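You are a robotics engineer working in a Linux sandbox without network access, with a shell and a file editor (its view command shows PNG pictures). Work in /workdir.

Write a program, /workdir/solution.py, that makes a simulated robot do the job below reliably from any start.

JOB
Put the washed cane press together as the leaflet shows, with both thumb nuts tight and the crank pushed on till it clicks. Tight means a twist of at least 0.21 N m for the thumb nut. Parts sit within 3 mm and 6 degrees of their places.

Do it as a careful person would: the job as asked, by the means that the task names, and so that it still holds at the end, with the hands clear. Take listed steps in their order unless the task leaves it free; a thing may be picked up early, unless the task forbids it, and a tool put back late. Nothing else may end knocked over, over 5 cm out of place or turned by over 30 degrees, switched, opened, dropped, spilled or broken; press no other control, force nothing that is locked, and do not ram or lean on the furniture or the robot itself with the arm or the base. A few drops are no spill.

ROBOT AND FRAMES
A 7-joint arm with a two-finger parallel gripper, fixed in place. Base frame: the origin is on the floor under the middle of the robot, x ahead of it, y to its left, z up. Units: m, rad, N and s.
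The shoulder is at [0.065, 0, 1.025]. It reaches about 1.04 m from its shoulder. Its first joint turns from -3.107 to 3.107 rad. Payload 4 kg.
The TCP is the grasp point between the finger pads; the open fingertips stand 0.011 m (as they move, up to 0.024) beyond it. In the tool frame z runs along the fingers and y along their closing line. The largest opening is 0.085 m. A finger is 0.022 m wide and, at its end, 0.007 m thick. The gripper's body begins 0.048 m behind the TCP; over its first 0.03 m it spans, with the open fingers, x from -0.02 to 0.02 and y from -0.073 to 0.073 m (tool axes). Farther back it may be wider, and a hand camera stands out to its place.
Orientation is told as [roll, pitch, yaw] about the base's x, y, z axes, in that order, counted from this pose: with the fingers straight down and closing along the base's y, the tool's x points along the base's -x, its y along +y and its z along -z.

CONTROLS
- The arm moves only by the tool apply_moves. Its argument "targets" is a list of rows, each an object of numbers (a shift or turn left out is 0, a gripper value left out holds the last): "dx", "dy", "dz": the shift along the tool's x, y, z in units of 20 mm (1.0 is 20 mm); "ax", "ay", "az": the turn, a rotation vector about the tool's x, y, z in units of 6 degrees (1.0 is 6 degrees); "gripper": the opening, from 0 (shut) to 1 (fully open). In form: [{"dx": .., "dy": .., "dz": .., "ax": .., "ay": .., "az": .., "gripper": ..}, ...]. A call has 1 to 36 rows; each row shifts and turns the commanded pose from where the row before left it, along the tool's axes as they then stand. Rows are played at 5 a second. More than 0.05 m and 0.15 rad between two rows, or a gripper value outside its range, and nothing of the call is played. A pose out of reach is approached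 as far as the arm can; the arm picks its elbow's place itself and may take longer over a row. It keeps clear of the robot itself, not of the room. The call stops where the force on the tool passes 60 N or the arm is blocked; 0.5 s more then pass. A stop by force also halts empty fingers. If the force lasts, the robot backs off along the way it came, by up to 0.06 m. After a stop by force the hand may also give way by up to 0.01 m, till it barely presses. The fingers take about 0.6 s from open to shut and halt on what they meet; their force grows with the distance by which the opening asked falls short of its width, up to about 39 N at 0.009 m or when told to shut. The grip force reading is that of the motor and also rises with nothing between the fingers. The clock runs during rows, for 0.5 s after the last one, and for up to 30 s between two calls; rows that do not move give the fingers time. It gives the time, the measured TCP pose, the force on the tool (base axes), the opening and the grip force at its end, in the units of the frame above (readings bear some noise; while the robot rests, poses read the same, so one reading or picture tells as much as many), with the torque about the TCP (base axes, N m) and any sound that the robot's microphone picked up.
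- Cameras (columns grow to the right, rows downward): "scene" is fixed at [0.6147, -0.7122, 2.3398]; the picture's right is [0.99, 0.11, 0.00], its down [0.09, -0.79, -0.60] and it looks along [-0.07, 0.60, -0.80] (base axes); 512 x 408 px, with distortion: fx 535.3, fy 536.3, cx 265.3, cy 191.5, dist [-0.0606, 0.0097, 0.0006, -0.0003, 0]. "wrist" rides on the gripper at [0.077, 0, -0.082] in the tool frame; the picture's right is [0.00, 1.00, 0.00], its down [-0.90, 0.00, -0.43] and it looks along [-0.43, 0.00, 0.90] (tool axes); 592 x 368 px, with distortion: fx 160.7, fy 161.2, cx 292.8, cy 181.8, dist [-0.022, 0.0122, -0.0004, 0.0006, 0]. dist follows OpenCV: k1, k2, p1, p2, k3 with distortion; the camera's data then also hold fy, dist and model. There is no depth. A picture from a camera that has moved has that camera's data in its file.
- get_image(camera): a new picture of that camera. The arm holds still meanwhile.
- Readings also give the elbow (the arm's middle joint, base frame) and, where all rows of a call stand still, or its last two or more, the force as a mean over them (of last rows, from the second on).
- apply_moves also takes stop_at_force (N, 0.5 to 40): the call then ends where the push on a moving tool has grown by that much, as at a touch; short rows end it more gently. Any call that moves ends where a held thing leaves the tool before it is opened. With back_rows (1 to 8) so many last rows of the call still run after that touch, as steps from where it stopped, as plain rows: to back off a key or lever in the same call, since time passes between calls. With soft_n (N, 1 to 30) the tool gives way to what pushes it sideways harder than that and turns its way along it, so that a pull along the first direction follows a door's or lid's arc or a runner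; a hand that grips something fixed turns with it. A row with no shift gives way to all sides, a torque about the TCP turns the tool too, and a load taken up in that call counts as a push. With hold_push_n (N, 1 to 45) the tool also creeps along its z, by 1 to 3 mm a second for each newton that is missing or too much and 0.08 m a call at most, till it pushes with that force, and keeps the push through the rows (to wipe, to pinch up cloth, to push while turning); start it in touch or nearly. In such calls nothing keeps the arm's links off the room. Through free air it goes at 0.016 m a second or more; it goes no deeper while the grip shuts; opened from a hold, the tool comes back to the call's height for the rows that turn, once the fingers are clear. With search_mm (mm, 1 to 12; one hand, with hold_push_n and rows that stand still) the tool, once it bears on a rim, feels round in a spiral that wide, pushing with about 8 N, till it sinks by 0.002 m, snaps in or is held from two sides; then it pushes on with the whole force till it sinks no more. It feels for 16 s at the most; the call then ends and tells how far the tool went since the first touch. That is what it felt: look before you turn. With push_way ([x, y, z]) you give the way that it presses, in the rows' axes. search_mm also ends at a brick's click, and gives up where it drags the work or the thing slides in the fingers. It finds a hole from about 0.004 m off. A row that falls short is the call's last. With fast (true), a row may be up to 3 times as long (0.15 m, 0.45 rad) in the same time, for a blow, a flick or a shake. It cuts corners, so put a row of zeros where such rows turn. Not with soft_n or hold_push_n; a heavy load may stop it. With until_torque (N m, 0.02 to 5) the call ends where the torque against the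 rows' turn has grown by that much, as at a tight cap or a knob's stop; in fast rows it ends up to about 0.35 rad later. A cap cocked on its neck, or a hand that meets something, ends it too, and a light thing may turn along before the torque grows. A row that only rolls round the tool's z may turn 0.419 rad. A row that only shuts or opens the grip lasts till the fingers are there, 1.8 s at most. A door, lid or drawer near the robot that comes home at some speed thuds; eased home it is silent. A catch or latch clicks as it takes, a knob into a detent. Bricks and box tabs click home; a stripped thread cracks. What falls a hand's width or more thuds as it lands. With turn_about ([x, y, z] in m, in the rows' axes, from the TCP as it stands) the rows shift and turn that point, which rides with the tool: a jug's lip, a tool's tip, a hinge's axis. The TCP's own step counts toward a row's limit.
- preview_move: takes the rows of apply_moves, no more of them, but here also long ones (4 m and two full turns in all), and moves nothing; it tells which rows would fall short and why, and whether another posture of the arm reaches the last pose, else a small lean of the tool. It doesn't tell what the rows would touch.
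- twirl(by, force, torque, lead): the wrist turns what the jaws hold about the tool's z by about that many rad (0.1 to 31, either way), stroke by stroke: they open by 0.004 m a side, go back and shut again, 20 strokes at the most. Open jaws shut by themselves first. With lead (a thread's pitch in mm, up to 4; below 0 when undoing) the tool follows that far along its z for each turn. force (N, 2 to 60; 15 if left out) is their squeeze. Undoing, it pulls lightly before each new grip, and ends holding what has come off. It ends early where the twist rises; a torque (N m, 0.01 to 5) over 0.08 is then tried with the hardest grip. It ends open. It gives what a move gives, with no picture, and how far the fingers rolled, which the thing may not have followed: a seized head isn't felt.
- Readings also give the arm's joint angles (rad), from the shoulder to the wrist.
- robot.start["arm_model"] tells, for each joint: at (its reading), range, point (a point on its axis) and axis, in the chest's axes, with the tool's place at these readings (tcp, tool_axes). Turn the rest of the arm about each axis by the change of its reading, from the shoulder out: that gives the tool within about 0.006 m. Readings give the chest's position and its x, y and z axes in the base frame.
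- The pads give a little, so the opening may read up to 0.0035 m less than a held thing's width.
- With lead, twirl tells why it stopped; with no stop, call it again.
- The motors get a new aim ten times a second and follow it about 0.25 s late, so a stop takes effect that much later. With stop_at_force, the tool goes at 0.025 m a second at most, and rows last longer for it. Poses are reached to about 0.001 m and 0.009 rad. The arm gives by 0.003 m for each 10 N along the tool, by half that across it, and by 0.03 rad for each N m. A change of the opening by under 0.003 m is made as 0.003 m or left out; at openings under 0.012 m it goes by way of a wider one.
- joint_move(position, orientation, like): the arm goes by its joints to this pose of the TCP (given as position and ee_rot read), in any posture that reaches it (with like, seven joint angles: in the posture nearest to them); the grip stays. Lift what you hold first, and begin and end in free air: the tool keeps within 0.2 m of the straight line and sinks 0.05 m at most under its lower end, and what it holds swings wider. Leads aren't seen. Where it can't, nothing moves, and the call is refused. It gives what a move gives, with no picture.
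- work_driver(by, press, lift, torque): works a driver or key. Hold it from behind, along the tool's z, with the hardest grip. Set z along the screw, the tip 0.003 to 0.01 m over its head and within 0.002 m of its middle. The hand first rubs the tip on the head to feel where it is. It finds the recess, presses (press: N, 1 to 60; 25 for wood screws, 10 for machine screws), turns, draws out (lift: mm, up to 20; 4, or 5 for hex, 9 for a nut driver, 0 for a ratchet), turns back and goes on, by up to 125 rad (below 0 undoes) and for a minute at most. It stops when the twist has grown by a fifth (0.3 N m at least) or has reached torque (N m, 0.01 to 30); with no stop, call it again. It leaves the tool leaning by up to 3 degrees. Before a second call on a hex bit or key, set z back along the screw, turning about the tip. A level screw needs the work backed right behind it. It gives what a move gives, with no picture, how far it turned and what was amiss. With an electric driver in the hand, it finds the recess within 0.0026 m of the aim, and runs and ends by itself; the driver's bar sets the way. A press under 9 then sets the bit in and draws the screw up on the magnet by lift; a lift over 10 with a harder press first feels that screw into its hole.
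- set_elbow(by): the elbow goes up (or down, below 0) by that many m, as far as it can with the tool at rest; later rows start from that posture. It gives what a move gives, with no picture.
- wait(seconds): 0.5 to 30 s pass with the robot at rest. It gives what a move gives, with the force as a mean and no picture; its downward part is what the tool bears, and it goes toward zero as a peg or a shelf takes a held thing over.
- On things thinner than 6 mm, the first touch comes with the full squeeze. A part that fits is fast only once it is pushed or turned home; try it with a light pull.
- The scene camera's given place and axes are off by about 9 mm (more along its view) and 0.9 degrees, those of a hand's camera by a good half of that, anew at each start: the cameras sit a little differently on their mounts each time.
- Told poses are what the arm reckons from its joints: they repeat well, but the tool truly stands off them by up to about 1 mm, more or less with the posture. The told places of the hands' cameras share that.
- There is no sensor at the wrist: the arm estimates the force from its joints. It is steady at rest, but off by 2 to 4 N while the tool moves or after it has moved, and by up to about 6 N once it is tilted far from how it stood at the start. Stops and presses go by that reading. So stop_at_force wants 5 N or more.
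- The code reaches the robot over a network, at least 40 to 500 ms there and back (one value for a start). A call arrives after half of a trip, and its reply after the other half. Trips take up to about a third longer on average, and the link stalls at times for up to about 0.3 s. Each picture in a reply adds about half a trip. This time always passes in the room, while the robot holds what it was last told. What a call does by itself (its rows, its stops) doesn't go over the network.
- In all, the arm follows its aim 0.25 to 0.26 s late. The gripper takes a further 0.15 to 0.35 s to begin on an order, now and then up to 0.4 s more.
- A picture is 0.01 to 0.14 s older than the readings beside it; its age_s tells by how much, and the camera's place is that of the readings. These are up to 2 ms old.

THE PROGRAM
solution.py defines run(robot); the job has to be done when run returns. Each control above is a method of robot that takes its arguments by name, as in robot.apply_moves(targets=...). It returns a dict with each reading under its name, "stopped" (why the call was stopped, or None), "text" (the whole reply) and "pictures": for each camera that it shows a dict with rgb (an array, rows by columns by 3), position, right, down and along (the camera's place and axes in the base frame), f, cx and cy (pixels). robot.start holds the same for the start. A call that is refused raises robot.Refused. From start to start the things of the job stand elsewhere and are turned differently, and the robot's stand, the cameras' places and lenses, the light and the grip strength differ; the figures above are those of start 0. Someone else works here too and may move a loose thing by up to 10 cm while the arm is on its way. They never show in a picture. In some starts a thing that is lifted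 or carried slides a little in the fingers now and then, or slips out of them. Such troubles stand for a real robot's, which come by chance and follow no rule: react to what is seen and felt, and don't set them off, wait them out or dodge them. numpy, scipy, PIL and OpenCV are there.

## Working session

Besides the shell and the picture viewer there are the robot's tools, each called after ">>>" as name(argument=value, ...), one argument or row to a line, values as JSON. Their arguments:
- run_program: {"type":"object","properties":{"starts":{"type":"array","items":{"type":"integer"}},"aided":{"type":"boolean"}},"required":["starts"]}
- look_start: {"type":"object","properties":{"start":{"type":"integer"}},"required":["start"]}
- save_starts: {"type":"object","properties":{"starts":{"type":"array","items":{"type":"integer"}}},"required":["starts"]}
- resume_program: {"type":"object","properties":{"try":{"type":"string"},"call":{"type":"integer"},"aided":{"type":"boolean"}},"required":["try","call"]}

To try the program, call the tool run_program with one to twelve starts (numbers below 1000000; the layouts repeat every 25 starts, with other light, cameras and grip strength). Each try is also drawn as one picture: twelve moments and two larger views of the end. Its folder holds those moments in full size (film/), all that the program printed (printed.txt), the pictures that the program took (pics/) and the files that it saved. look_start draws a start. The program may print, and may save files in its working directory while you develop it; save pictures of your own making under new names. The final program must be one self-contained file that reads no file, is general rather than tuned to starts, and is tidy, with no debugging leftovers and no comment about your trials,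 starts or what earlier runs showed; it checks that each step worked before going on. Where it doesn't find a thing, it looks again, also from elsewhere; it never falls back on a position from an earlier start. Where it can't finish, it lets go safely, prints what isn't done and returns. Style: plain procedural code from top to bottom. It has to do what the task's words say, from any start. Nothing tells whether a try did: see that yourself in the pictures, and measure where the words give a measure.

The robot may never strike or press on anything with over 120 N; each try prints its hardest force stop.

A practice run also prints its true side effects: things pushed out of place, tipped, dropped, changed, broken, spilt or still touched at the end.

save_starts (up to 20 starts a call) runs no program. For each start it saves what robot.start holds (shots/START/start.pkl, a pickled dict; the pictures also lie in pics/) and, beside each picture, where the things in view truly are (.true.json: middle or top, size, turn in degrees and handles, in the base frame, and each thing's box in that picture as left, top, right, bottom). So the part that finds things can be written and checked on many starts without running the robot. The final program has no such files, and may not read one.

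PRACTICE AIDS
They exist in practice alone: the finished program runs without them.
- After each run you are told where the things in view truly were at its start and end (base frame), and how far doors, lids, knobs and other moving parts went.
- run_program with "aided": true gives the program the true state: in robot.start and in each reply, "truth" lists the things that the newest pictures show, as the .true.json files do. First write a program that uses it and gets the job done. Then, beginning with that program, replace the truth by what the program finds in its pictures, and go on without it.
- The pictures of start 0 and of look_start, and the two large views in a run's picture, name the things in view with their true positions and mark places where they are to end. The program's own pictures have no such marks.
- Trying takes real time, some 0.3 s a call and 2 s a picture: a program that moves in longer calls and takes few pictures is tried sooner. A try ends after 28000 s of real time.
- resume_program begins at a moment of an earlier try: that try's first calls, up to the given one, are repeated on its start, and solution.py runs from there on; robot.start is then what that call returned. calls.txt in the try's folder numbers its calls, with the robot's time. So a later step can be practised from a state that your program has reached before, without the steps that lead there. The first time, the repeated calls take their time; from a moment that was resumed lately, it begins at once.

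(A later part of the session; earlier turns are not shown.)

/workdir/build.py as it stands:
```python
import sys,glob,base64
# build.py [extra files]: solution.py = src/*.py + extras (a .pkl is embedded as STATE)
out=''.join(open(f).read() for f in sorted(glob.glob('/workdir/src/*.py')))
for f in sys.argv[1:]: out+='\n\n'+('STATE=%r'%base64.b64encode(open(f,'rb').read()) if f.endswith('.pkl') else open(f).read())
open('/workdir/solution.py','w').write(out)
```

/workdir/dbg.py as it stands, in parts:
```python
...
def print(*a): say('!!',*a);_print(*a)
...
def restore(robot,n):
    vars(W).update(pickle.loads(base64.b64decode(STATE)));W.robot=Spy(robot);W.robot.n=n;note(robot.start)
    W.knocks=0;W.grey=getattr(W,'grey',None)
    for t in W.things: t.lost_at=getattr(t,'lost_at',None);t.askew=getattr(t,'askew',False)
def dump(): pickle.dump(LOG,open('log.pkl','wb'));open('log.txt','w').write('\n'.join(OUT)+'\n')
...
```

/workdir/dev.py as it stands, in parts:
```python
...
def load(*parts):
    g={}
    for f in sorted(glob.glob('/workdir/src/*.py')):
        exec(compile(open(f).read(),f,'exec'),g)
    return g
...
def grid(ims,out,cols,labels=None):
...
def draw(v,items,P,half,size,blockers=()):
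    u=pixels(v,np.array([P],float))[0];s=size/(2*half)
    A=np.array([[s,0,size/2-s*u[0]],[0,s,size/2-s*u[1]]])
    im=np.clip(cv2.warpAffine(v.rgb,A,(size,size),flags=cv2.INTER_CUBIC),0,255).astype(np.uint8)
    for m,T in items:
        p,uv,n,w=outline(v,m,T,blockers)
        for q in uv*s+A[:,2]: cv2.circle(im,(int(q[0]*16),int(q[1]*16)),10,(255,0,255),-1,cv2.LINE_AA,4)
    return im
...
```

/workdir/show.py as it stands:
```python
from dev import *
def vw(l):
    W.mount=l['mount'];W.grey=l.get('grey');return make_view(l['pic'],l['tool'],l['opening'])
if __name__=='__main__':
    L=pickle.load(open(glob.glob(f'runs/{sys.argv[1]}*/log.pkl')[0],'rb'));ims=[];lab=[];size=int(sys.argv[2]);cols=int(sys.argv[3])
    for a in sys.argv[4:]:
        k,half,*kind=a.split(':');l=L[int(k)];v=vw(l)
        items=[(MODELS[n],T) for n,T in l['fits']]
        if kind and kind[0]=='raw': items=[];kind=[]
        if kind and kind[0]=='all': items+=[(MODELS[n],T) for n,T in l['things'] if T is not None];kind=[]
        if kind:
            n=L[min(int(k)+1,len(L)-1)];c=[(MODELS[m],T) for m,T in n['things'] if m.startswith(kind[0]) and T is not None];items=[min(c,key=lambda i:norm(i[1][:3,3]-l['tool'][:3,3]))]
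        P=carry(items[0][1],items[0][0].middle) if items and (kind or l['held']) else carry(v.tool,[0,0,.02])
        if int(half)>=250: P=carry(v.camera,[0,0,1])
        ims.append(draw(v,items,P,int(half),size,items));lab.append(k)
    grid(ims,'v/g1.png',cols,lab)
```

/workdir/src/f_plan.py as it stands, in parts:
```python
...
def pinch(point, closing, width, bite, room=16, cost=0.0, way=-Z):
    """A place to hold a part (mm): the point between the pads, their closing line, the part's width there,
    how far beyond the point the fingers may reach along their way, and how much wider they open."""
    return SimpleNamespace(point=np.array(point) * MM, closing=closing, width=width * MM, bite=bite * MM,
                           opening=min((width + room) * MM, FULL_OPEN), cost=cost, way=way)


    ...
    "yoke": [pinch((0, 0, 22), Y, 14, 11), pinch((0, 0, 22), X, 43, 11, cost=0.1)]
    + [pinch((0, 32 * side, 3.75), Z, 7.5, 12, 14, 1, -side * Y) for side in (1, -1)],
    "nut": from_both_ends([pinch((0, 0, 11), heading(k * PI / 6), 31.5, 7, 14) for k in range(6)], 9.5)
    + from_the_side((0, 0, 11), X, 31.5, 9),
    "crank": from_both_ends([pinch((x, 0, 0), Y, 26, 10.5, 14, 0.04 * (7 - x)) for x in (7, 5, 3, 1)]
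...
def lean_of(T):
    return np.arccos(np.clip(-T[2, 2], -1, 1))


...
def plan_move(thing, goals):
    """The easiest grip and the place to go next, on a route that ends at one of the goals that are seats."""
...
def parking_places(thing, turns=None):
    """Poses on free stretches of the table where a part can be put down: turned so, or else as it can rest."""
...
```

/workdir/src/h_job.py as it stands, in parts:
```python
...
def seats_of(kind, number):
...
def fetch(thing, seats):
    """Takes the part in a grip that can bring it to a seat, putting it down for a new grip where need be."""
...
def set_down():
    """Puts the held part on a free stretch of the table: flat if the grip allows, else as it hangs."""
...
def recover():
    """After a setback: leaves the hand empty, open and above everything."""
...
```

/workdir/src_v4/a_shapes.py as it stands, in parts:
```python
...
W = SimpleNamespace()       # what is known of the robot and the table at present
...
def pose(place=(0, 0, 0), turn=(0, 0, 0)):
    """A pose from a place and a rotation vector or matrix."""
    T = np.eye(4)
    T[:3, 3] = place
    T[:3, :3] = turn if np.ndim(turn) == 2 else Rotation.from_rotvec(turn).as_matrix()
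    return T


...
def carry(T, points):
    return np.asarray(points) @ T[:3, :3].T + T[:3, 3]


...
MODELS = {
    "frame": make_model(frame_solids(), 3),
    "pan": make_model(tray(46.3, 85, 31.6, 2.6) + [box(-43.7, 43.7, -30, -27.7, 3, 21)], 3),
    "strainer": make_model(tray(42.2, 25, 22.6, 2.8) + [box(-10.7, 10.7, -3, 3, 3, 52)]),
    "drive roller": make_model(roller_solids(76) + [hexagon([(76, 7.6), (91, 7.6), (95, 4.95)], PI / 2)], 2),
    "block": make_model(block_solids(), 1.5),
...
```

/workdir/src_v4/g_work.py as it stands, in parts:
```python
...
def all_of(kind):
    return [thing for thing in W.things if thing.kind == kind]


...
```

```bash
cd /workdir && grep -v "^  held.*moved\|^  close_in.*True\|^== drop" runs/035_start129/log.txt | cut -c1-150 | head -90
```

```text
== yoke 34
  plan yoke ([0.0, 0.0, 22.0], [0.0, 1.0, 0.0], 'lean 1/0', True, '[0.0, 0.0, 198.5][0.0, -0.0, 0.0]')
  #52 apply_moves {}  [-0.2, -1.5, 0.0] {'heard': 'thud'}
!! dropped yoke from 0.18 [4. 6.] z 26 tilt 0
  search [3, 4] True [('yoke', 0.53)]
  plan yoke ([0.0, 0.0, 22.0], [0.0, 1.0, 0.0], 'lean 1/0', True, '[0.0, 0.0, 198.5][0.0, -0.0, 0.0]')
  #85 apply_moves {}  [-0.9, 1.0, 0.6] {'heard': 'thud'}
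!! dropped yoke from 0.26 [20. 38.] z 25 tilt 29
  search [8, 9] True [('yoke', 0.75)]
  plan yoke ([0.0, 0.0, 22.0], [1.0, 0.0, 0.0], 'lean 23/6', True, '[0.0, 0.0, 198.5][-0.0, -0.0, 180.0]')
  moved[10] block err[15.0, 13.7, 1.4] tilt 0
  search [11, 12] True [('block', 0.44)]
  close_in[10..12] False err[1.9, 0.7, -0.2] tilt 29
  plan yoke ([0.0, 0.0, 22.0], [1.0, 0.0, 0.0], 'lean 23/6', True, '[0.0, 0.0, 198.5][-0.0, -0.0, 180.0]')
  #129 apply_moves {}  [0.1, -1.1, -0.6] {'heard': 'thud'}
  search [16, 17] True [('yoke', 0.55)]
  plan yoke None
  plan yoke None
!! FAILED yoke there is no grip on the yoke as it lies
== strainer 140
  plan strainer ([0.0, 0.0, 44.0], [0.0, 1.0, 0.0], 'lean 0/0', True, '[-365.9, -195.4, 16.0][0.0, -0.0, 0.0]')
  search [21, 22] True [('strain', 0.67)]
  plan strainer ([0.0, 0.0, 44.0], [0.0, 1.0, 0.0], 'lean 0/0', True, '[-365.9, -195.4, 16.0][0.0, -0.0, 0.0]')
  #189 apply_moves {}  [-0.3, 0.8, -0.5] {'heard': 'thud'}
  search [26, 27] True [('strain', 0.68)]
  plan strainer ([0.0, 0.0, 44.0], [0.0, 1.0, 0.0], 'lean 0/0', True, '[-365.9, -195.4, 16.0][0.0, -0.0, 0.0]')
  #221 apply_moves {}  [-0.3, 0.5, -0.1] {'heard': 'thud'}
  search [31, 32] True [('strain', 0.67)]
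  plan strainer ([0.0, 0.0, 44.0], [0.0, 1.0, 0.0], 'lean 0/0', True, '[-365.9, -195.4, 16.0][0.0, -0.0, 0.0]')
  #254 apply_moves {}  [1.0, 1.2, -1.5] {'heard': 'thud'}
  search [36, 37] True [('strain', 0.68)]
  plan strainer ([0.0, 0.0, 44.0], [0.0, 1.0, 0.0], 'lean 0/0', True, '[-365.9, -195.4, 16.0][0.0, -0.0, 0.0]')
  #286 apply_moves {}  [-0.5, 0.3, 1.2] {'heard': 'thud'}
  search [41, 42] True [('strain', 0.69)]
  plan strainer ([0.0, 0.0, 44.0], [0.0, 1.0, 0.0], 'lean 0/0', True, '[-365.9, -195.4, 16.0][-0.0, -0.0, 180.0]')
  #317 apply_moves {}  [0.8, 0.8, 0.1] {'heard': 'thud'}
  search [46, 47] True [('strain', 0.67)]
  plan strainer ([0.0, 0.0, 44.0], [0.0, 1.0, 0.0], 'lean 0/0', True, '[-365.9, -195.4, 16.0][-0.0, -0.0, 180.0]')
  #347 apply_moves {}  [-0.8, 0.2, 1.1] {'heard': 'thud'}
  search [51, 52] True [('strain', 0.67)]
  plan strainer ([0.0, 0.0, 44.0], [0.0, 1.0, 0.0], 'lean 0/0', True, '[-365.9, -195.4, 16.0][-0.0, -0.0, 180.0]')
  #380 apply_moves {}  [0.1, 0.2, -0.2] {'heard': 'thud'}
  search [56, 57] True [('strain', 0.64)]
  plan strainer ([0.0, 0.0, 44.0], [0.0, 1.0, 0.0], 'lean 0/0', True, '[-365.9, -195.4, 16.0][-0.0, -0.0, 180.0]')
  #411 apply_moves {}  [-0.3, -0.4, 0.6] {'heard': 'thud'}
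  search [61, 62] True [('strain', 0.68)]
  plan strainer ([0.0, 0.0, 44.0], [0.0, 1.0, 0.0], 'lean 0/0', True, '[-365.9, -195.4, 16.0][-0.0, -0.0, 180.0]')
  search [66, 67] True [('strain', 0.68)]
  plan strainer ([0.0, 0.0, 44.0], [0.0, 1.0, 0.0], 'lean 0/0', True, '[-365.9, -195.4, 16.0][-0.0, -0.0, 180.0]')
  #481 apply_moves {'stop_at_force': 6} stopped in row 10: the force on the tool changed by as much as was ask [-0.9, 1.0, 1.3] {}
  put [0.4, 0.0, 0.5][-0.2, 0.2, 0.1]
== pan 486
  plan pan ([0.0, -84.0, 22.0], [0.0, 1.0, 0.0], 'lean 6/6', True, '[0.0, -29.6, 12.0][0.0, -0.0, 0.0]')
  #504 apply_moves {}  [-0.1, 0.2, 0.2] {'heard': 'thud'}
  search [77, 78] True [('pan', 0.51)]
  plan pan ([0.0, -84.0, 22.0], [0.0, 1.0, 0.0], 'lean 0/0', True, '[0.0, -29.6, 12.0][0.0, -0.0, 0.0]')
  search [82, 83] True [('pan', 0.52)]
  plan pan ([0.0, -84.0, 22.0], [0.0, 1.0, 0.0], 'lean 0/0', True, '[0.0, -29.6, 12.0][0.0, -0.0, 0.0]')
  close_in[84..84] False -
  plan pan ([0.0, -84.0, 22.0], [0.0, 1.0, 0.0], 'lean 0/0', True, '[0.0, -29.6, 12.0][0.0, -0.0, 0.0]')
  #570 apply_moves {}  [0.6, -1.3, 0.5] {'heard': 'thud'}
  search [88, 89] True [('pan', 0.46)]
  plan pan ([0.0, -84.0, 22.0], [0.0, 1.0, 0.0], 'lean 0/0', True, '[0.0, -29.6, 12.0][0.0, -0.0, 0.0]')
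  #599 apply_moves {}  [-0.8, 0.0, -0.3] {'heard': 'thud'}
  search [93, 94] True [('pan', 0.63)]
  plan pan ([0.0, -84.0, 22.0], [0.0, 1.0, 0.0], 'lean 0/0', True, '[0.0, -29.6, 12.0][0.0, -0.0, 0.0]')
  moved[95] nut -
  search [96, 97] True [('nut', 0.82)]
  close_in[95..97] False -
  plan pan ([0.0, -84.0, 22.0], [0.0, 1.0, 0.0], 'lean 0/0', True, '[0.0, -29.6, 12.0][0.0, -0.0, 0.0]')
  #646 apply_moves {}  [0.3, -1.2, 1.0] {'heard': 'thud'}
  search [101, 102] True [('pan', 0.47)]
  plan pan ([0.0, -84.0, 22.0], [0.0, 1.0, 0.0], 'lean 0/0', True, '[0.0, -29.6, 12.0][0.0, -0.0, 0.0]')
  #677 apply_moves {}  [1.3, -0.3, 0.3] {'heard': 'thud'}
  search [106, 107] True [('pan', 0.62)]
  plan pan ([0.0, -84.0, 22.0], [0.0, 1.0, 0.0], 'lean 0/0', True, '[0.0, -29.6, 12.0][0.0, -0.0, 0.0]')
  #706 apply_moves {}  [-0.6, -0.7, 0.4] {'heard': 'thud'}
  search [111, 112] True [('pan', 0.55)]
  plan pan ([0.0, -84.0, 22.0], [0.0, 1.0, 0.0], 'lean 0/0', True, '[0.0, -29.6, 12.0][0.0, -0.0, 0.0]')
  close_in[113..113] False -
  plan pan ([0.0, -84.0, 22.0], [0.0, 1.0, 0.0], 'lean 0/0', True, '[0.0, -29.6, 12.0][0.0, -0.0, 0.0]')
  close_in[114..114] False -
  plan pan ([0.0, -84.0, 22.0], [0.0, 1.0, 0.0], 'lean 0/0', True, '[0.0, -29.6, 12.0][0.0, -0.0, 0.0]')
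  #751 apply_moves {}  [0.3, 0.1, 0.5] {'heard': 'thud'}
  search [118, 119] True [('pan', 0.64)]
  plan pan ([0.0, -84.0, 22.0], [0.0, 1.0, 0.0], 'lean 0/0', True, '[0.0, -29.6, 12.0][0.0, -0.0, 0.0]')
  search [123, 124] True [('pan', 0.43)]
  plan pan ([0.0, -84.0, 22.0], [0.0, 1.0, 0.0], 'lean 0/0', True, '[0.0, -29.6, 12.0][0.0, -0.0, 0.0]')
  close_in[125..125] False -
  plan pan ([0.0, -84.0, 22.0], [0.0, 1.0, 0.0], 'lean 0/0', True, '[0.0, -29.6, 12.0][0.0, -0.0, 0.0]')
```

```bash
cd /workdir && cat > t44.py <<'EOF'
from dev import *
from show import vw
np.set_printoptions(suppress=True,precision=3,linewidth=150)
d='runs/035_start129';L=pickle.load(open(d+'/log.pkl','rb'))
vars(W).update(pickle.load(open(d+'/state_131.pkl','rb')))
T=[T for k,T in L[18]['things'] if k=='yoke'][0];print(T,[t for t in L[17]['truth'] if 'yoke' in t['name']])
its=[(MODELS[k],P) for k,P in L[18]['things'] if P is not None]
grid([draw(vw(L[k]),i,carry(T,MODELS['yoke'].middle),70,400,its) for k in(16,17) for i in ([],its)],'v/g1.png',4)
EOF
ls runs/035_start129/*.pkl | head -20 | tr '\n' ' '; python t44.py
```

```text
runs/035_start129/log.pkl runs/035_start129/state_131.pkl runs/035_start129/state_160.pkl runs/035_start129/state_191.pkl runs/035_start129/state_223.pkl runs/035_start129/state_256.pkl runs/035_start129/state_288.pkl runs/035_start129/state_319.pkl runs/035_start129/state_349.pkl runs/035_start129/state_382.pkl runs/035_start129/state_413.pkl runs/035_start129/state_445.pkl runs/035_start129/state_506.pkl runs/035_start129/state_535.pkl runs/035_start129/state_54.pkl runs/035_start129/state_572.pkl runs/035_start129/state_601.pkl runs/035_start129/state_648.pkl runs/035_start129/state_679.pkl runs/035_start129/state_708.pkl [[ 0.778  0.628  0.007  0.403]
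 [ 0.629 -0.778 -0.007 -0.011]
 [ 0.001  0.01  -1.     0.774]
 [ 0.     0.     0.     1.   ]] []
```

View /workdir/v/g1.png

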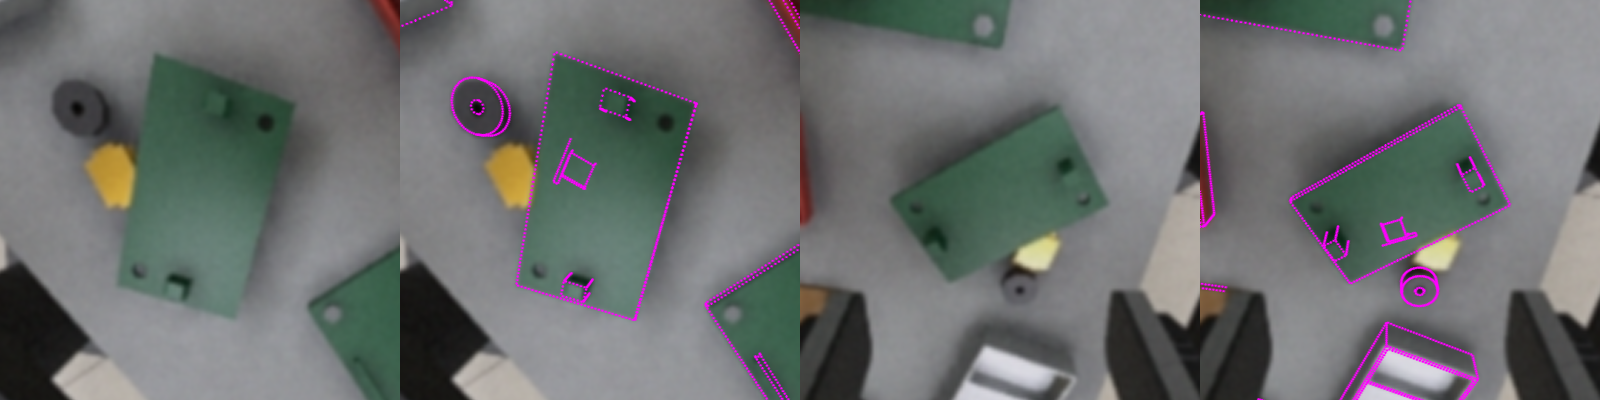

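```bash
cd /workdir && python - <<'EOF'
def sub(f,a,b):
    s=open(f).read(); assert s.count(a)==1,(f,a,s.count(a)); open(f,'w').write(s.replace(a,b))
sub('src/f_plan.py','''-side * Y) for side in (1, -1)],
''','''-side * Y) for side in (1, -1)]
    + [pinch((55 * side, 0, -13), X, 10, 10, 14, 1, Z) for side in (1, -1)],
''')
EOF
cat >> t44.py <<'EOF'
y=all_of('yoke')[0];y.pose=T;W.opening=.03
for k in range(3):
    t=time.time();r=plan_move(y,seats_of('yoke',0)+parking_places(y));print(time.time()-t,r and (r[0].point,np.degrees(lean_of(y.pose@r[0].pose)),np.degrees(lean_of(r[1].pose@r[0].pose)),r[1].seat,r[1].pose[:3,2:].T))
    if not r or r[1].seat: break
    y.pose=r[1].pose
EOF
python t44.py | tail -5
```

```text
       [ 0.353, -0.379,  0.771]]))
0.2879500389099121 (array([0.   , 0.032, 0.004]), np.float64(54.76309559945436), np.float64(57.62788457510849), False, array([[ 0.   , -0.535,  0.845],
       [ 0.35 , -0.377,  0.763]]))
0.283433198928833 (array([0.   , 0.   , 0.022]), np.float64(14.372115424891497), np.float64(17.990332642225624), True, array([[ 0.   ,  0.   ,  1.   ],
       [ 0.549, -0.2  ,  0.939]]))
```

```bash
cd /workdir && cat > ex16.py <<'EOF'
def run(robot):
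  try:
    restore(robot,N);thing=all_of(KIND)[0]
    for k in range(3):
        try:
            goal=fetch(thing,seats_of(KIND,0));set_down();recover();break
        except (Setback,W.robot.Refused) as e:
            print('Setback',e);recover()
  finally: dump()
N=131;KIND='yoke'
EOF
python build.py runs/035_start129/state_131.pkl dbg.py ex16.py && echo ok
```

```text
ok
```

>>> resume_program(
  try="035_start129",
  call=131,
  aided=true,
)

```text
start 129: the program ran to its end; ended at 469 s after 122 calls; force stops 0; side effects: mill yoke was dropped, not set down; picture: runs/036_start129/film.png
truly, at the start (base frame, m): juice pan middle [0.37, 0.22, 0.756], turned -15.0 degrees; pulp strainer middle [0.579, -0.002, 0.766], turned -83.0 degrees; drive roller middle [0.555, -0.368, 0.773], turned 27.0 degrees; bearing block middle [0.682, -0.134, 0.758], turned 146.0 degrees; bearing block middle [0.417, -0.005, 0.758], turned 165.0 degrees; pressure roller middle [0.643, -0.404, 0.773], turned -22.0 degrees; top yoke middle [0.393, -0.115, 0.767], turned 11.0 degrees; thumb nut middle [0.506, 0.254, 0.749], turned -86.0 degrees; thumb nut middle [0.371, 0.073, 0.749], turned 61.0 degrees; press crank middle [0.355, -0.552, 0.753], turned -6.0 degrees
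truly, at the end (base frame, m): juice pan middle [0.37, 0.22, 0.756], turned -15.0 degrees; pulp strainer middle [0.579, -0.002, 0.766], turned -83.0 degrees; drive roller middle [0.555, -0.368, 0.773], turned 27.0 degrees; bearing block middle [0.682, -0.134, 0.758], turned 146.0 degrees; bearing block middle [0.366, 0.03, 0.751], turned 168.0 degrees; pressure roller middle [0.643, -0.404, 0.773], turned -22.0 degrees; top yoke middle [0.352, -0.38, 0.766], turned 30.0 degrees; thumb nut middle [0.506, 0.254, 0.749], turned -86.0 degrees; press crank middle [0.355, -0.552, 0.753], turned -6.0 degrees; roller cradle middle [0.603, -0.38, 0.749], turned -120.0 degrees
```

```bash
cd /workdir && cat runs/036*/log.txt | cut -c1-170
```

```text
  search [0, 1] True [('yoke', 0.55)]
  plan yoke None
  plan yoke ([-55.0, 0.0, -13.0], [1.0, 0.0, 0.0], 'lean 17/17', False, '[179.5, -195.7, 30.3][140.5, 38.1, 12.1]')
  close_in[2..3] True -
  held[4] #157 0.71 moved [0.5, 0.1, 0.3] [0.0, -0.1, 0.5] open 10.0 err[-0.1, -0.5, 1.6] tilt 179
  held[5] #162 0.65 moved [0.0, -0.0, 0.1] [-0.3, -0.1, 0.0] open 10.0 err[0.3, 0.3, 1.6] tilt 145
  held[6] #167 0.66 moved [-0.1, -0.0, 0.2] [0.1, -0.0, 0.0] open 10.0 err[0.4, 0.4, 1.6] tilt 145
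  #172 apply_moves {'stop_at_force': 6} stopped in row 8: the force on the tool changed by as much as was aske [-1.6, 0.4, -1.9] {}
  held[7] #174 0.67 moved [-0.0, 0.0, -0.1] [-0.2, -0.1, -0.0] open 10.0 err[-0.3, -0.2, 2.3] tilt 145
  put [0.5, 1.1, -0.7][-0.0, 0.1, 0.2]
  plan yoke None
  plan yoke ([0.0, 32.0, 4.0], [0.0, 0.0, 1.0], 'lean 55/58', False, '[178.2, -198.3, 22.4][25.3, 25.5, 87.7]')
  close_in[8..9] True err[-0.1, 0.4, 1.8] tilt 143
  held[10] #195 0.71 moved [0.2, 0.1, -1.2] [-0.1, 0.3, 0.2] open 8.1 err[-0.1, 0.2, 2.2] tilt 143
  held[11] #200 0.65 moved [-0.1, 0.1, 1.0] [-0.0, -0.0, -0.0] open 8.1 err[0.4, -1.1, -0.1] tilt 32
  held[12] #205 0.65 moved [-0.0, 0.0, -0.0] [-0.0, 0.0, 0.0] open 8.1 err[0.6, -0.6, 0.7] tilt 33
  #210 apply_moves {'stop_at_force': 6} stopped in row 9: the force on the tool changed by as much as was aske [-1.1, -0.9, -3.3] {}
  held[13] #212 0.65 moved [0.2, 0.0, -1.2] [-0.1, 0.2, 0.0] open 8.1 err[-0.3, -0.6, 1.5] tilt 33
  put [0.4, 2.0, 0.8][-0.1, -0.0, 0.4]
  plan yoke ([0.0, 0.0, 22.0], [1.0, 0.0, 0.0], 'lean 14/18', True, '[0.0, 0.0, 198.5][-0.0, -0.0, 180.0]')
  close_in[14..15] True err[-0.8, -0.8, -0.1] tilt 29
  held[16] #233 0.76 moved [0.1, 0.2, -0.4] [-0.2, 0.2, -0.1] open 44.0 err[-1.0, -0.6, -0.5] tilt 29
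  held[17] #238 0.76 moved [-0.0, -0.0, 0.0] [0.0, -0.0, -0.0] open 44.0 err[0.0, -1.2, 0.2] tilt 32
  held[18] #243 0.73 moved [0.0, -0.0, -0.0] [-0.0, 0.1, 0.0] open 44.0 err[-0.2, -0.3, -0.4] tilt 32
  #248 apply_moves {'stop_at_force': 6} stopped in row 9: the force on the tool changed by as much as was aske [-0.7, -0.2, -1.2] {}
  held[19] #250 0.70 moved [0.0, -0.1, -0.0] [-0.1, 0.1, 0.1] open 44.0 err[-0.0, -0.5, 0.4] tilt 32
  put [0.5, 0.1, 0.6][-0.1, -0.0, -0.2]
```

```bash
cd /workdir && ls && wc -l src/*.py && cat build.py
```

```text
a.txt
b.txt
base0.py
build.py
cal.pkl
cal2.pkl
cal3.pkl
data.py
dbg.py
dev.py
ex1.py
ex10.py
ex11.py
ex12.py
ex13.py
ex14.py
ex15.py
ex16.py
ex2.py
ex3.py
ex4.py
ex5.py
ex6.py
ex7.py
ex8.py
ex9.py
fitframe.py
fitlib.py
fitparts.py
fitshape.py
frames_scene.pkl
mont.py
parts.py
pics
rep.py
runs
shots
show.py
solution.py
src
src_v1
src_v2
src_v3
src_v4
start0
t1.py
t10.py
t11.py
t12.py
t13.py
t14.py
t15.py
t16.py
t17.py
t18.py
t19.py
t2.py
t20.py
t21.py
t22.py
t23.py
t24.py
t25.py
t26.py
t27.py
t28.py
t29.py
t3.py
t30.py
t31.py
t32.py
t33.py
t34.py
t35.py
t36.py
t37.py
t38.py
t39.py
t4.py
t40.py
t41.py
t42.py
t43.py
t44.py
t5.py
t6.py
t7.py
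t8.py
t9.py
v
view.py
  185 src/a_shapes.py
   40 src/b_hand.py
  221 src/c_vision.py
  148 src/d_arm.py
  180 src/e_find.py
  220 src/f_plan.py
  328 src/g_work.py
  283 src/h_job.py
 1605 total
import sys,glob,base64
# build.py [extra files]: solution.py = src/*.py + extras (a .pkl is embedded as STATE)
out=''.join(open(f).read() for f in sorted(glob.glob('/workdir/src/*.py')))
for f in sys.argv[1:]: out+='\n\n'+('STATE=%r'%base64.b64encode(open(f,'rb').read()) if f.endswith('.pkl') else open(f).read())
open('/workdir/solution.py','w').write(out)
```

```bash
cd /workdir && cat src/a_shapes.py src/b_hand.py
```

```text
"""Puts the cane press together in the leaflet's order.

Every thing is a set of convex solids. Its pose comes from fitting the edges of these solids to the hand
camera's pictures; the same solids serve to plan grips and paths that touch nothing else.
Poses are 4 x 4 matrices in m. The press frame's axes: x to the crank side, y to the back, z up from the table.
"""
from functools import lru_cache
from itertools import product
from types import SimpleNamespace

import cv2
import numpy as np
from numpy.linalg import inv, norm
from scipy.spatial import ConvexHull
from scipy.spatial.transform import Rotation

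MM = 0.001
PI = np.pi
X, Y, Z = np.eye(3)
W = SimpleNamespace()       # what is known of the robot and the table at present


# ---------------------------------------------------------------- poses and solids

def pose(place=(0, 0, 0), turn=(0, 0, 0)):
    """A pose from a place and a rotation vector or matrix."""
    T = np.eye(4)
    T[:3, 3] = place
    T[:3, :3] = turn if np.ndim(turn) == 2 else Rotation.from_rotvec(turn).as_matrix()
    return T


def spin(turn):
    return pose(turn=turn)


def carry(T, points):
    return np.asarray(points) @ T[:3, :3].T + T[:3, 3]


def turn_of(T):
    return Rotation.from_matrix(T[:3, :3]).as_rotvec()


def apart(A, B):
    """Distance and angle between two poses."""
    return norm(A[:3, 3] - B[:3, 3]), norm(turn_of(inv(A) @ B))


def nudged(T, step, about):
    """T shifted by step[:3] and turned by step[3:] about a point, all in the outer axes."""
    return pose(about + step[:3], step[3:]) @ pose(-about) @ T


def box(x0, x1, y0, y1, z0, z1):
    return np.array(list(product((x0, x1), (y0, y1), (z0, z1))), float)


def lathe(axis, profile, centre=(0, 0), sides=28):
    """A solid of revolution about an axis (0, 1, 2) from (height, radius) pairs."""
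    turns = np.arange(sides) * 2 * PI / sides
    points = [(h, centre[0] + r * np.cos(t), centre[1] + r * np.sin(t)) for h, r in profile for t in turns]
    return np.roll(points, axis, axis=1)


def hexagon(profile, roll):
    return carry(spin(roll * X), lathe(0, profile, sides=6))


def tray(x, y, height, wall):
    return [box(-x, x, -y, y, 0, 3), box(-x, wall - x, -y, y, 3, height), box(x - wall, x, -y, y, 3, height),
            box(wall - x, x - wall, -y, wall - y, 3, height), box(wall - x, x - wall, y - wall, y, 3, height)]


def depths(model, points):
    """How far each point lies outside each solid (negative inside)."""
    return np.maximum.reduceat(points @ model.planes[:, :3].T + model.planes[:, 3], model.first, axis=1)


def make_model(solids_mm, spacing=2.0):
    """Face planes of the solids, and points along their free edges with direction and the two face normals."""
    solids = [np.asarray(s, float) * MM for s in solids_mm]
    planes, first, edges = [], [], []
    for k, corners in enumerate(solids):
        hull = ConvexHull(corners)
        first.append(len(planes))
        planes += list(np.unique(hull.equations.round(7), axis=0))
        for i, side in product(range(len(hull.simplices)), range(3)):
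            j = hull.neighbors[i, side]
            if j > i and hull.equations[i, :3] @ hull.equations[j, :3] < 0.9999:
                ends = corners[np.delete(hull.simplices[i], side)]
                edges.append((k, ends[0], ends[1] - ends[0], hull.equations[[i, j], :3]))
    owner, start, run, normals = (np.array(column) for column in zip(*edges))
    corners = np.vstack(solids)
    model = SimpleNamespace(solids=solids, corners=corners, planes=np.array(planes), first=np.array(first),
                            middle=(corners.min(0) + corners.max(0)) / 2, half=np.ptp(corners, axis=0) / 2)
    model.radius = norm(corners - model.middle, axis=1).max()
    length = norm(run, axis=1)
    count = np.maximum(1, np.round(length / (spacing * MM)).astype(int))
    e = np.repeat(np.arange(len(edges)), count)
    points = start[e] + run[e] * np.concatenate([(np.arange(n) + 0.5) / n for n in count])[:, None]
    along, normals = run[e] / length[e, None], normals[e]
    free = np.ones(len(points), bool)
    for k in (0, 1):
        beyond = np.cross(along, normals[:, k])
        beyond *= np.sign((beyond * normals[:, 1 - k]).sum(1))[:, None]
        outside = depths(model, points + 2e-4 * beyond - 1e-4 * normals[:, k])
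        outside[np.arange(len(points)), owner[e]] = 1
        free &= outside.min(1) > 0
    model.points, model.along, model.normals = points[free], along[free], normals[free]
    model.length = (length / count)[e][free]
    model.sharp = (model.normals[:, 0] * model.normals[:, 1]).sum(1) < 0.8
    return model


def gap(first, A, second, B):
    """About how far two models stand apart at the poses A and B; below zero they overlap."""
    least = 0.03
    for model, other, T in ((first, second, inv(A) @ B), (second, first, inv(B) @ A)):
        points = carry(T, other.points)
        points = points[(np.abs(points - model.middle) < model.half + least).all(1)]
        least = depths(model, points).min(initial=least)
    return least


def is_hidden(model, eye, points):
    """Whether the solids block the line from the eye to each point (model axes)."""
    height = model.planes[:, :3] @ eye + model.planes[:, 3] + 5e-5
    slope = (points - eye) @ model.planes[:, :3].T
    slope[np.abs(slope) < 1e-12] = 1e-12
    meet = -height / slope
    enter = np.maximum.reduceat(np.where(slope < 0, meet, 0), model.first, axis=1)
    leave = np.minimum.reduceat(np.where(slope > 0, meet, 1), model.first, axis=1)
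    return (np.maximum(enter, 0) < np.minimum(leave, 1)).any(1)


# ---------------------------------------------------------------- the press and its parts (sizes in mm)

BASE_TOP, SLOT_FOOT, CHEEK_TOP, STUD_TOP = 10, 107, 198, 223
STUDS = [(55, 28), (-55, -28)]


def frame_solids():
    solids = [box(-85, 85, -130, 75, 0, BASE_TOP), box(-30, 30, -119, -115, BASE_TOP, BASE_TOP + 4.5),
              box(-30, 30, 58, 62, BASE_TOP, BASE_TOP + 4.5)]
    post = [(8.6, SLOT_FOOT), (42, SLOT_FOOT), (42, CHEEK_TOP), (11.5, CHEEK_TOP), (8.6, CHEEK_TOP - 5)]
    for side in (1, -1):
        solids.append(box(49 * side, 61 * side, -42, 42, BASE_TOP, SLOT_FOOT))
        solids += [[(x * side, y * end, z) for x in (49, 61) for y, z in post] for end in (1, -1)]
    return solids + [lathe(2, [(CHEEK_TOP, 3.7), (STUD_TOP, 3.7)], stud, 12) for stud in STUDS]


def roller_solids(shaft_end):
    return [lathe(0, [(-40.4, 24), (40.4, 24)]), lathe(0, [(-47.6, 10.2), (47.6, 10.2)], sides=16),
            lathe(0, [(-68, 8), (shaft_end, 8)], sides=16)]


def block_solids():
    flange = [(11.4, 4), (11.4, 33), (8.5, 33), (7.6, 29.6), (7.6, 7.4), (8.5, 4)]
    core = [(7, 0), (8.2, 1.7), (8.2, 35.3), (7, 37)]
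    return [[(x * side, y, z) for y in (-14, 14) for x, z in flange] for side in (1, -1)] + [
        [(x, y * side, z) for x in (-7.6, 7.6) for side in (1, -1) for y, z in core]]


MODELS = {
    "frame": make_model(frame_solids(), 3),
    "pan": make_model(tray(46.3, 85, 31.6, 2.6) + [box(-43.7, 43.7, -30, -27.7, 3, 21)], 3),
    "strainer": make_model(tray(42.2, 25, 22.6, 2.8) + [box(-10.7, 10.7, -3, 3, 3, 52)]),
    "drive roller": make_model(roller_solids(76) + [hexagon([(76, 7.6), (91, 7.6), (95, 4.95)], PI / 2)], 2),
    "block": make_model(block_solids(), 1.5),
    "pressure roller": make_model(roller_solids(68), 2.5),
    "yoke": make_model([box(-70, 70, -42, 42, 0, 7.5), box(-21.5, 21.5, -7, 7, 7.5, 32.3),
                        box(50, 60, -7.3, 7.3, -22, 0), box(-60, -50, -7.3, 7.3, -22, 0)]
                       + [lathe(2, [(7.5, 5), (7.7, 5)], stud, 16) for stud in STUDS], 2.5),
    "nut": make_model([lathe(2, [(5.2, 15.5), (18.2, 15.5)], sides=24), lathe(2, [(0, 9), (5.2, 9)], sides=16),
                       lathe(2, [(18.2, 3.9), (18.4, 3.9)], sides=12)], 1.5),
    "crank": make_model([lathe(0, [(0, 13), (28, 13)], sides=24), box(20.4, 26.8, 0, 90, -7, 7),
                         lathe(0, [(26.8, 9), (34, 12.6), (92.4, 12.6), (98, 8.3)], (82, 0), 20),
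                         hexagon([(-0.3, 7.85), (0, 7.85)], 0)]),
    "leaflet": make_model([[(x, y, z) for x in (-210, 210) for y, z in ((-95, 0), (-91, 0), (46, 265), (50, 265))],
                           [(x, y, z) for x in (-150, 150) for y, z in ((-88, 0), (96, 0), (30, 220))]], 8),
    "cradle": make_model([box(-50, 50, -85, 85, 0, 9)] + [box(x - 4, x + 4, y - 3, y + 3, 9, 18)
                                                        for x in (-30, 30) for y in (-69, -26, 26, 69)], 4),
    "yoke rest": make_model([box(-35, 35, -45, 45, 0, 6), box(-35, 35, -34, -26, 6, 24), box(-35, 35, 26, 34, 6, 24)], 3),
}


# ---------------------------------------------------------------- the hand (tool axes, mm)

FULL_OPEN, PAD_HALF = 0.085, 0.011


def tip_of(opening):
    """How far the fingertips stand beyond the TCP; they swing on links."""
    return np.sqrt(0.0571 ** 2 - (opening / 2 - 0.0049) ** 2) - 0.0325


@lru_cache
def hand_model(opening, whole=True):
    """The fingers and the gripper's body; if whole, also the cameras and the wrist."""
    half, tip = opening / 2 / MM, tip_of(opening) / MM
    solids = []
    for s in (1, -1):
        solids.append(box(-11, 11, s * half, s * (half + 7.5), tip - 38, tip))
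        solids.append([(x, s * y, z) for x in (-11, 11) for y, z in
                       ((half + 7, tip - 6), (half + 12, tip - 12), (half + 15, tip - 38), (half + 7, tip - 38))])
        solids.append([(x, s * y, z) for x in (-19.5, 19.5) for y, z in
                       ((half + 2, tip - 39), (half + 14, tip - 37), (half + 31, tip - 58), (half / 3 + 59, -78),
                        (45, -100), (8, -100), (8, -82), (half + 2, tip - 48))])
    solids += [box(-31, 31, -38, 38, -100, -68), lathe(2, [(-145, 39), (-88, 39)], sides=12)]
    if whole:
        solids += [box(30, 100, -15, 15, -112, -80), box(30, 80, -46, 46, -168, -138), box(-60, -30, -15, 15, -140, -95),
                   lathe(2, [(-360, 46), (-145, 46)], sides=12)]
    return make_model(solids, 4 if whole else 50)


def pad_model():
    """The edges of the two open finger pads that show clearly in the hand camera."""
    model = make_model([box(-10.5, 9.1, s * 45.3, s * 50.7, -25.1, 10.2) for s in (1, -1)]
                       + [box(-10.5, 8.7, s * 42.55, s * 45.3, -25.1, 10.2) for s in (1, -1)], 1)
    x, y, z = model.points.T / MM
    clear = np.where(np.abs(y) > 45.2, x > 9, (np.abs(y) < 42.6) & (x < 8.5) & (z > -24.6))
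    for field in ("points", "along", "normals", "length", "sharp"):
        setattr(model, field, getattr(model, field)[clear])
    return model
```

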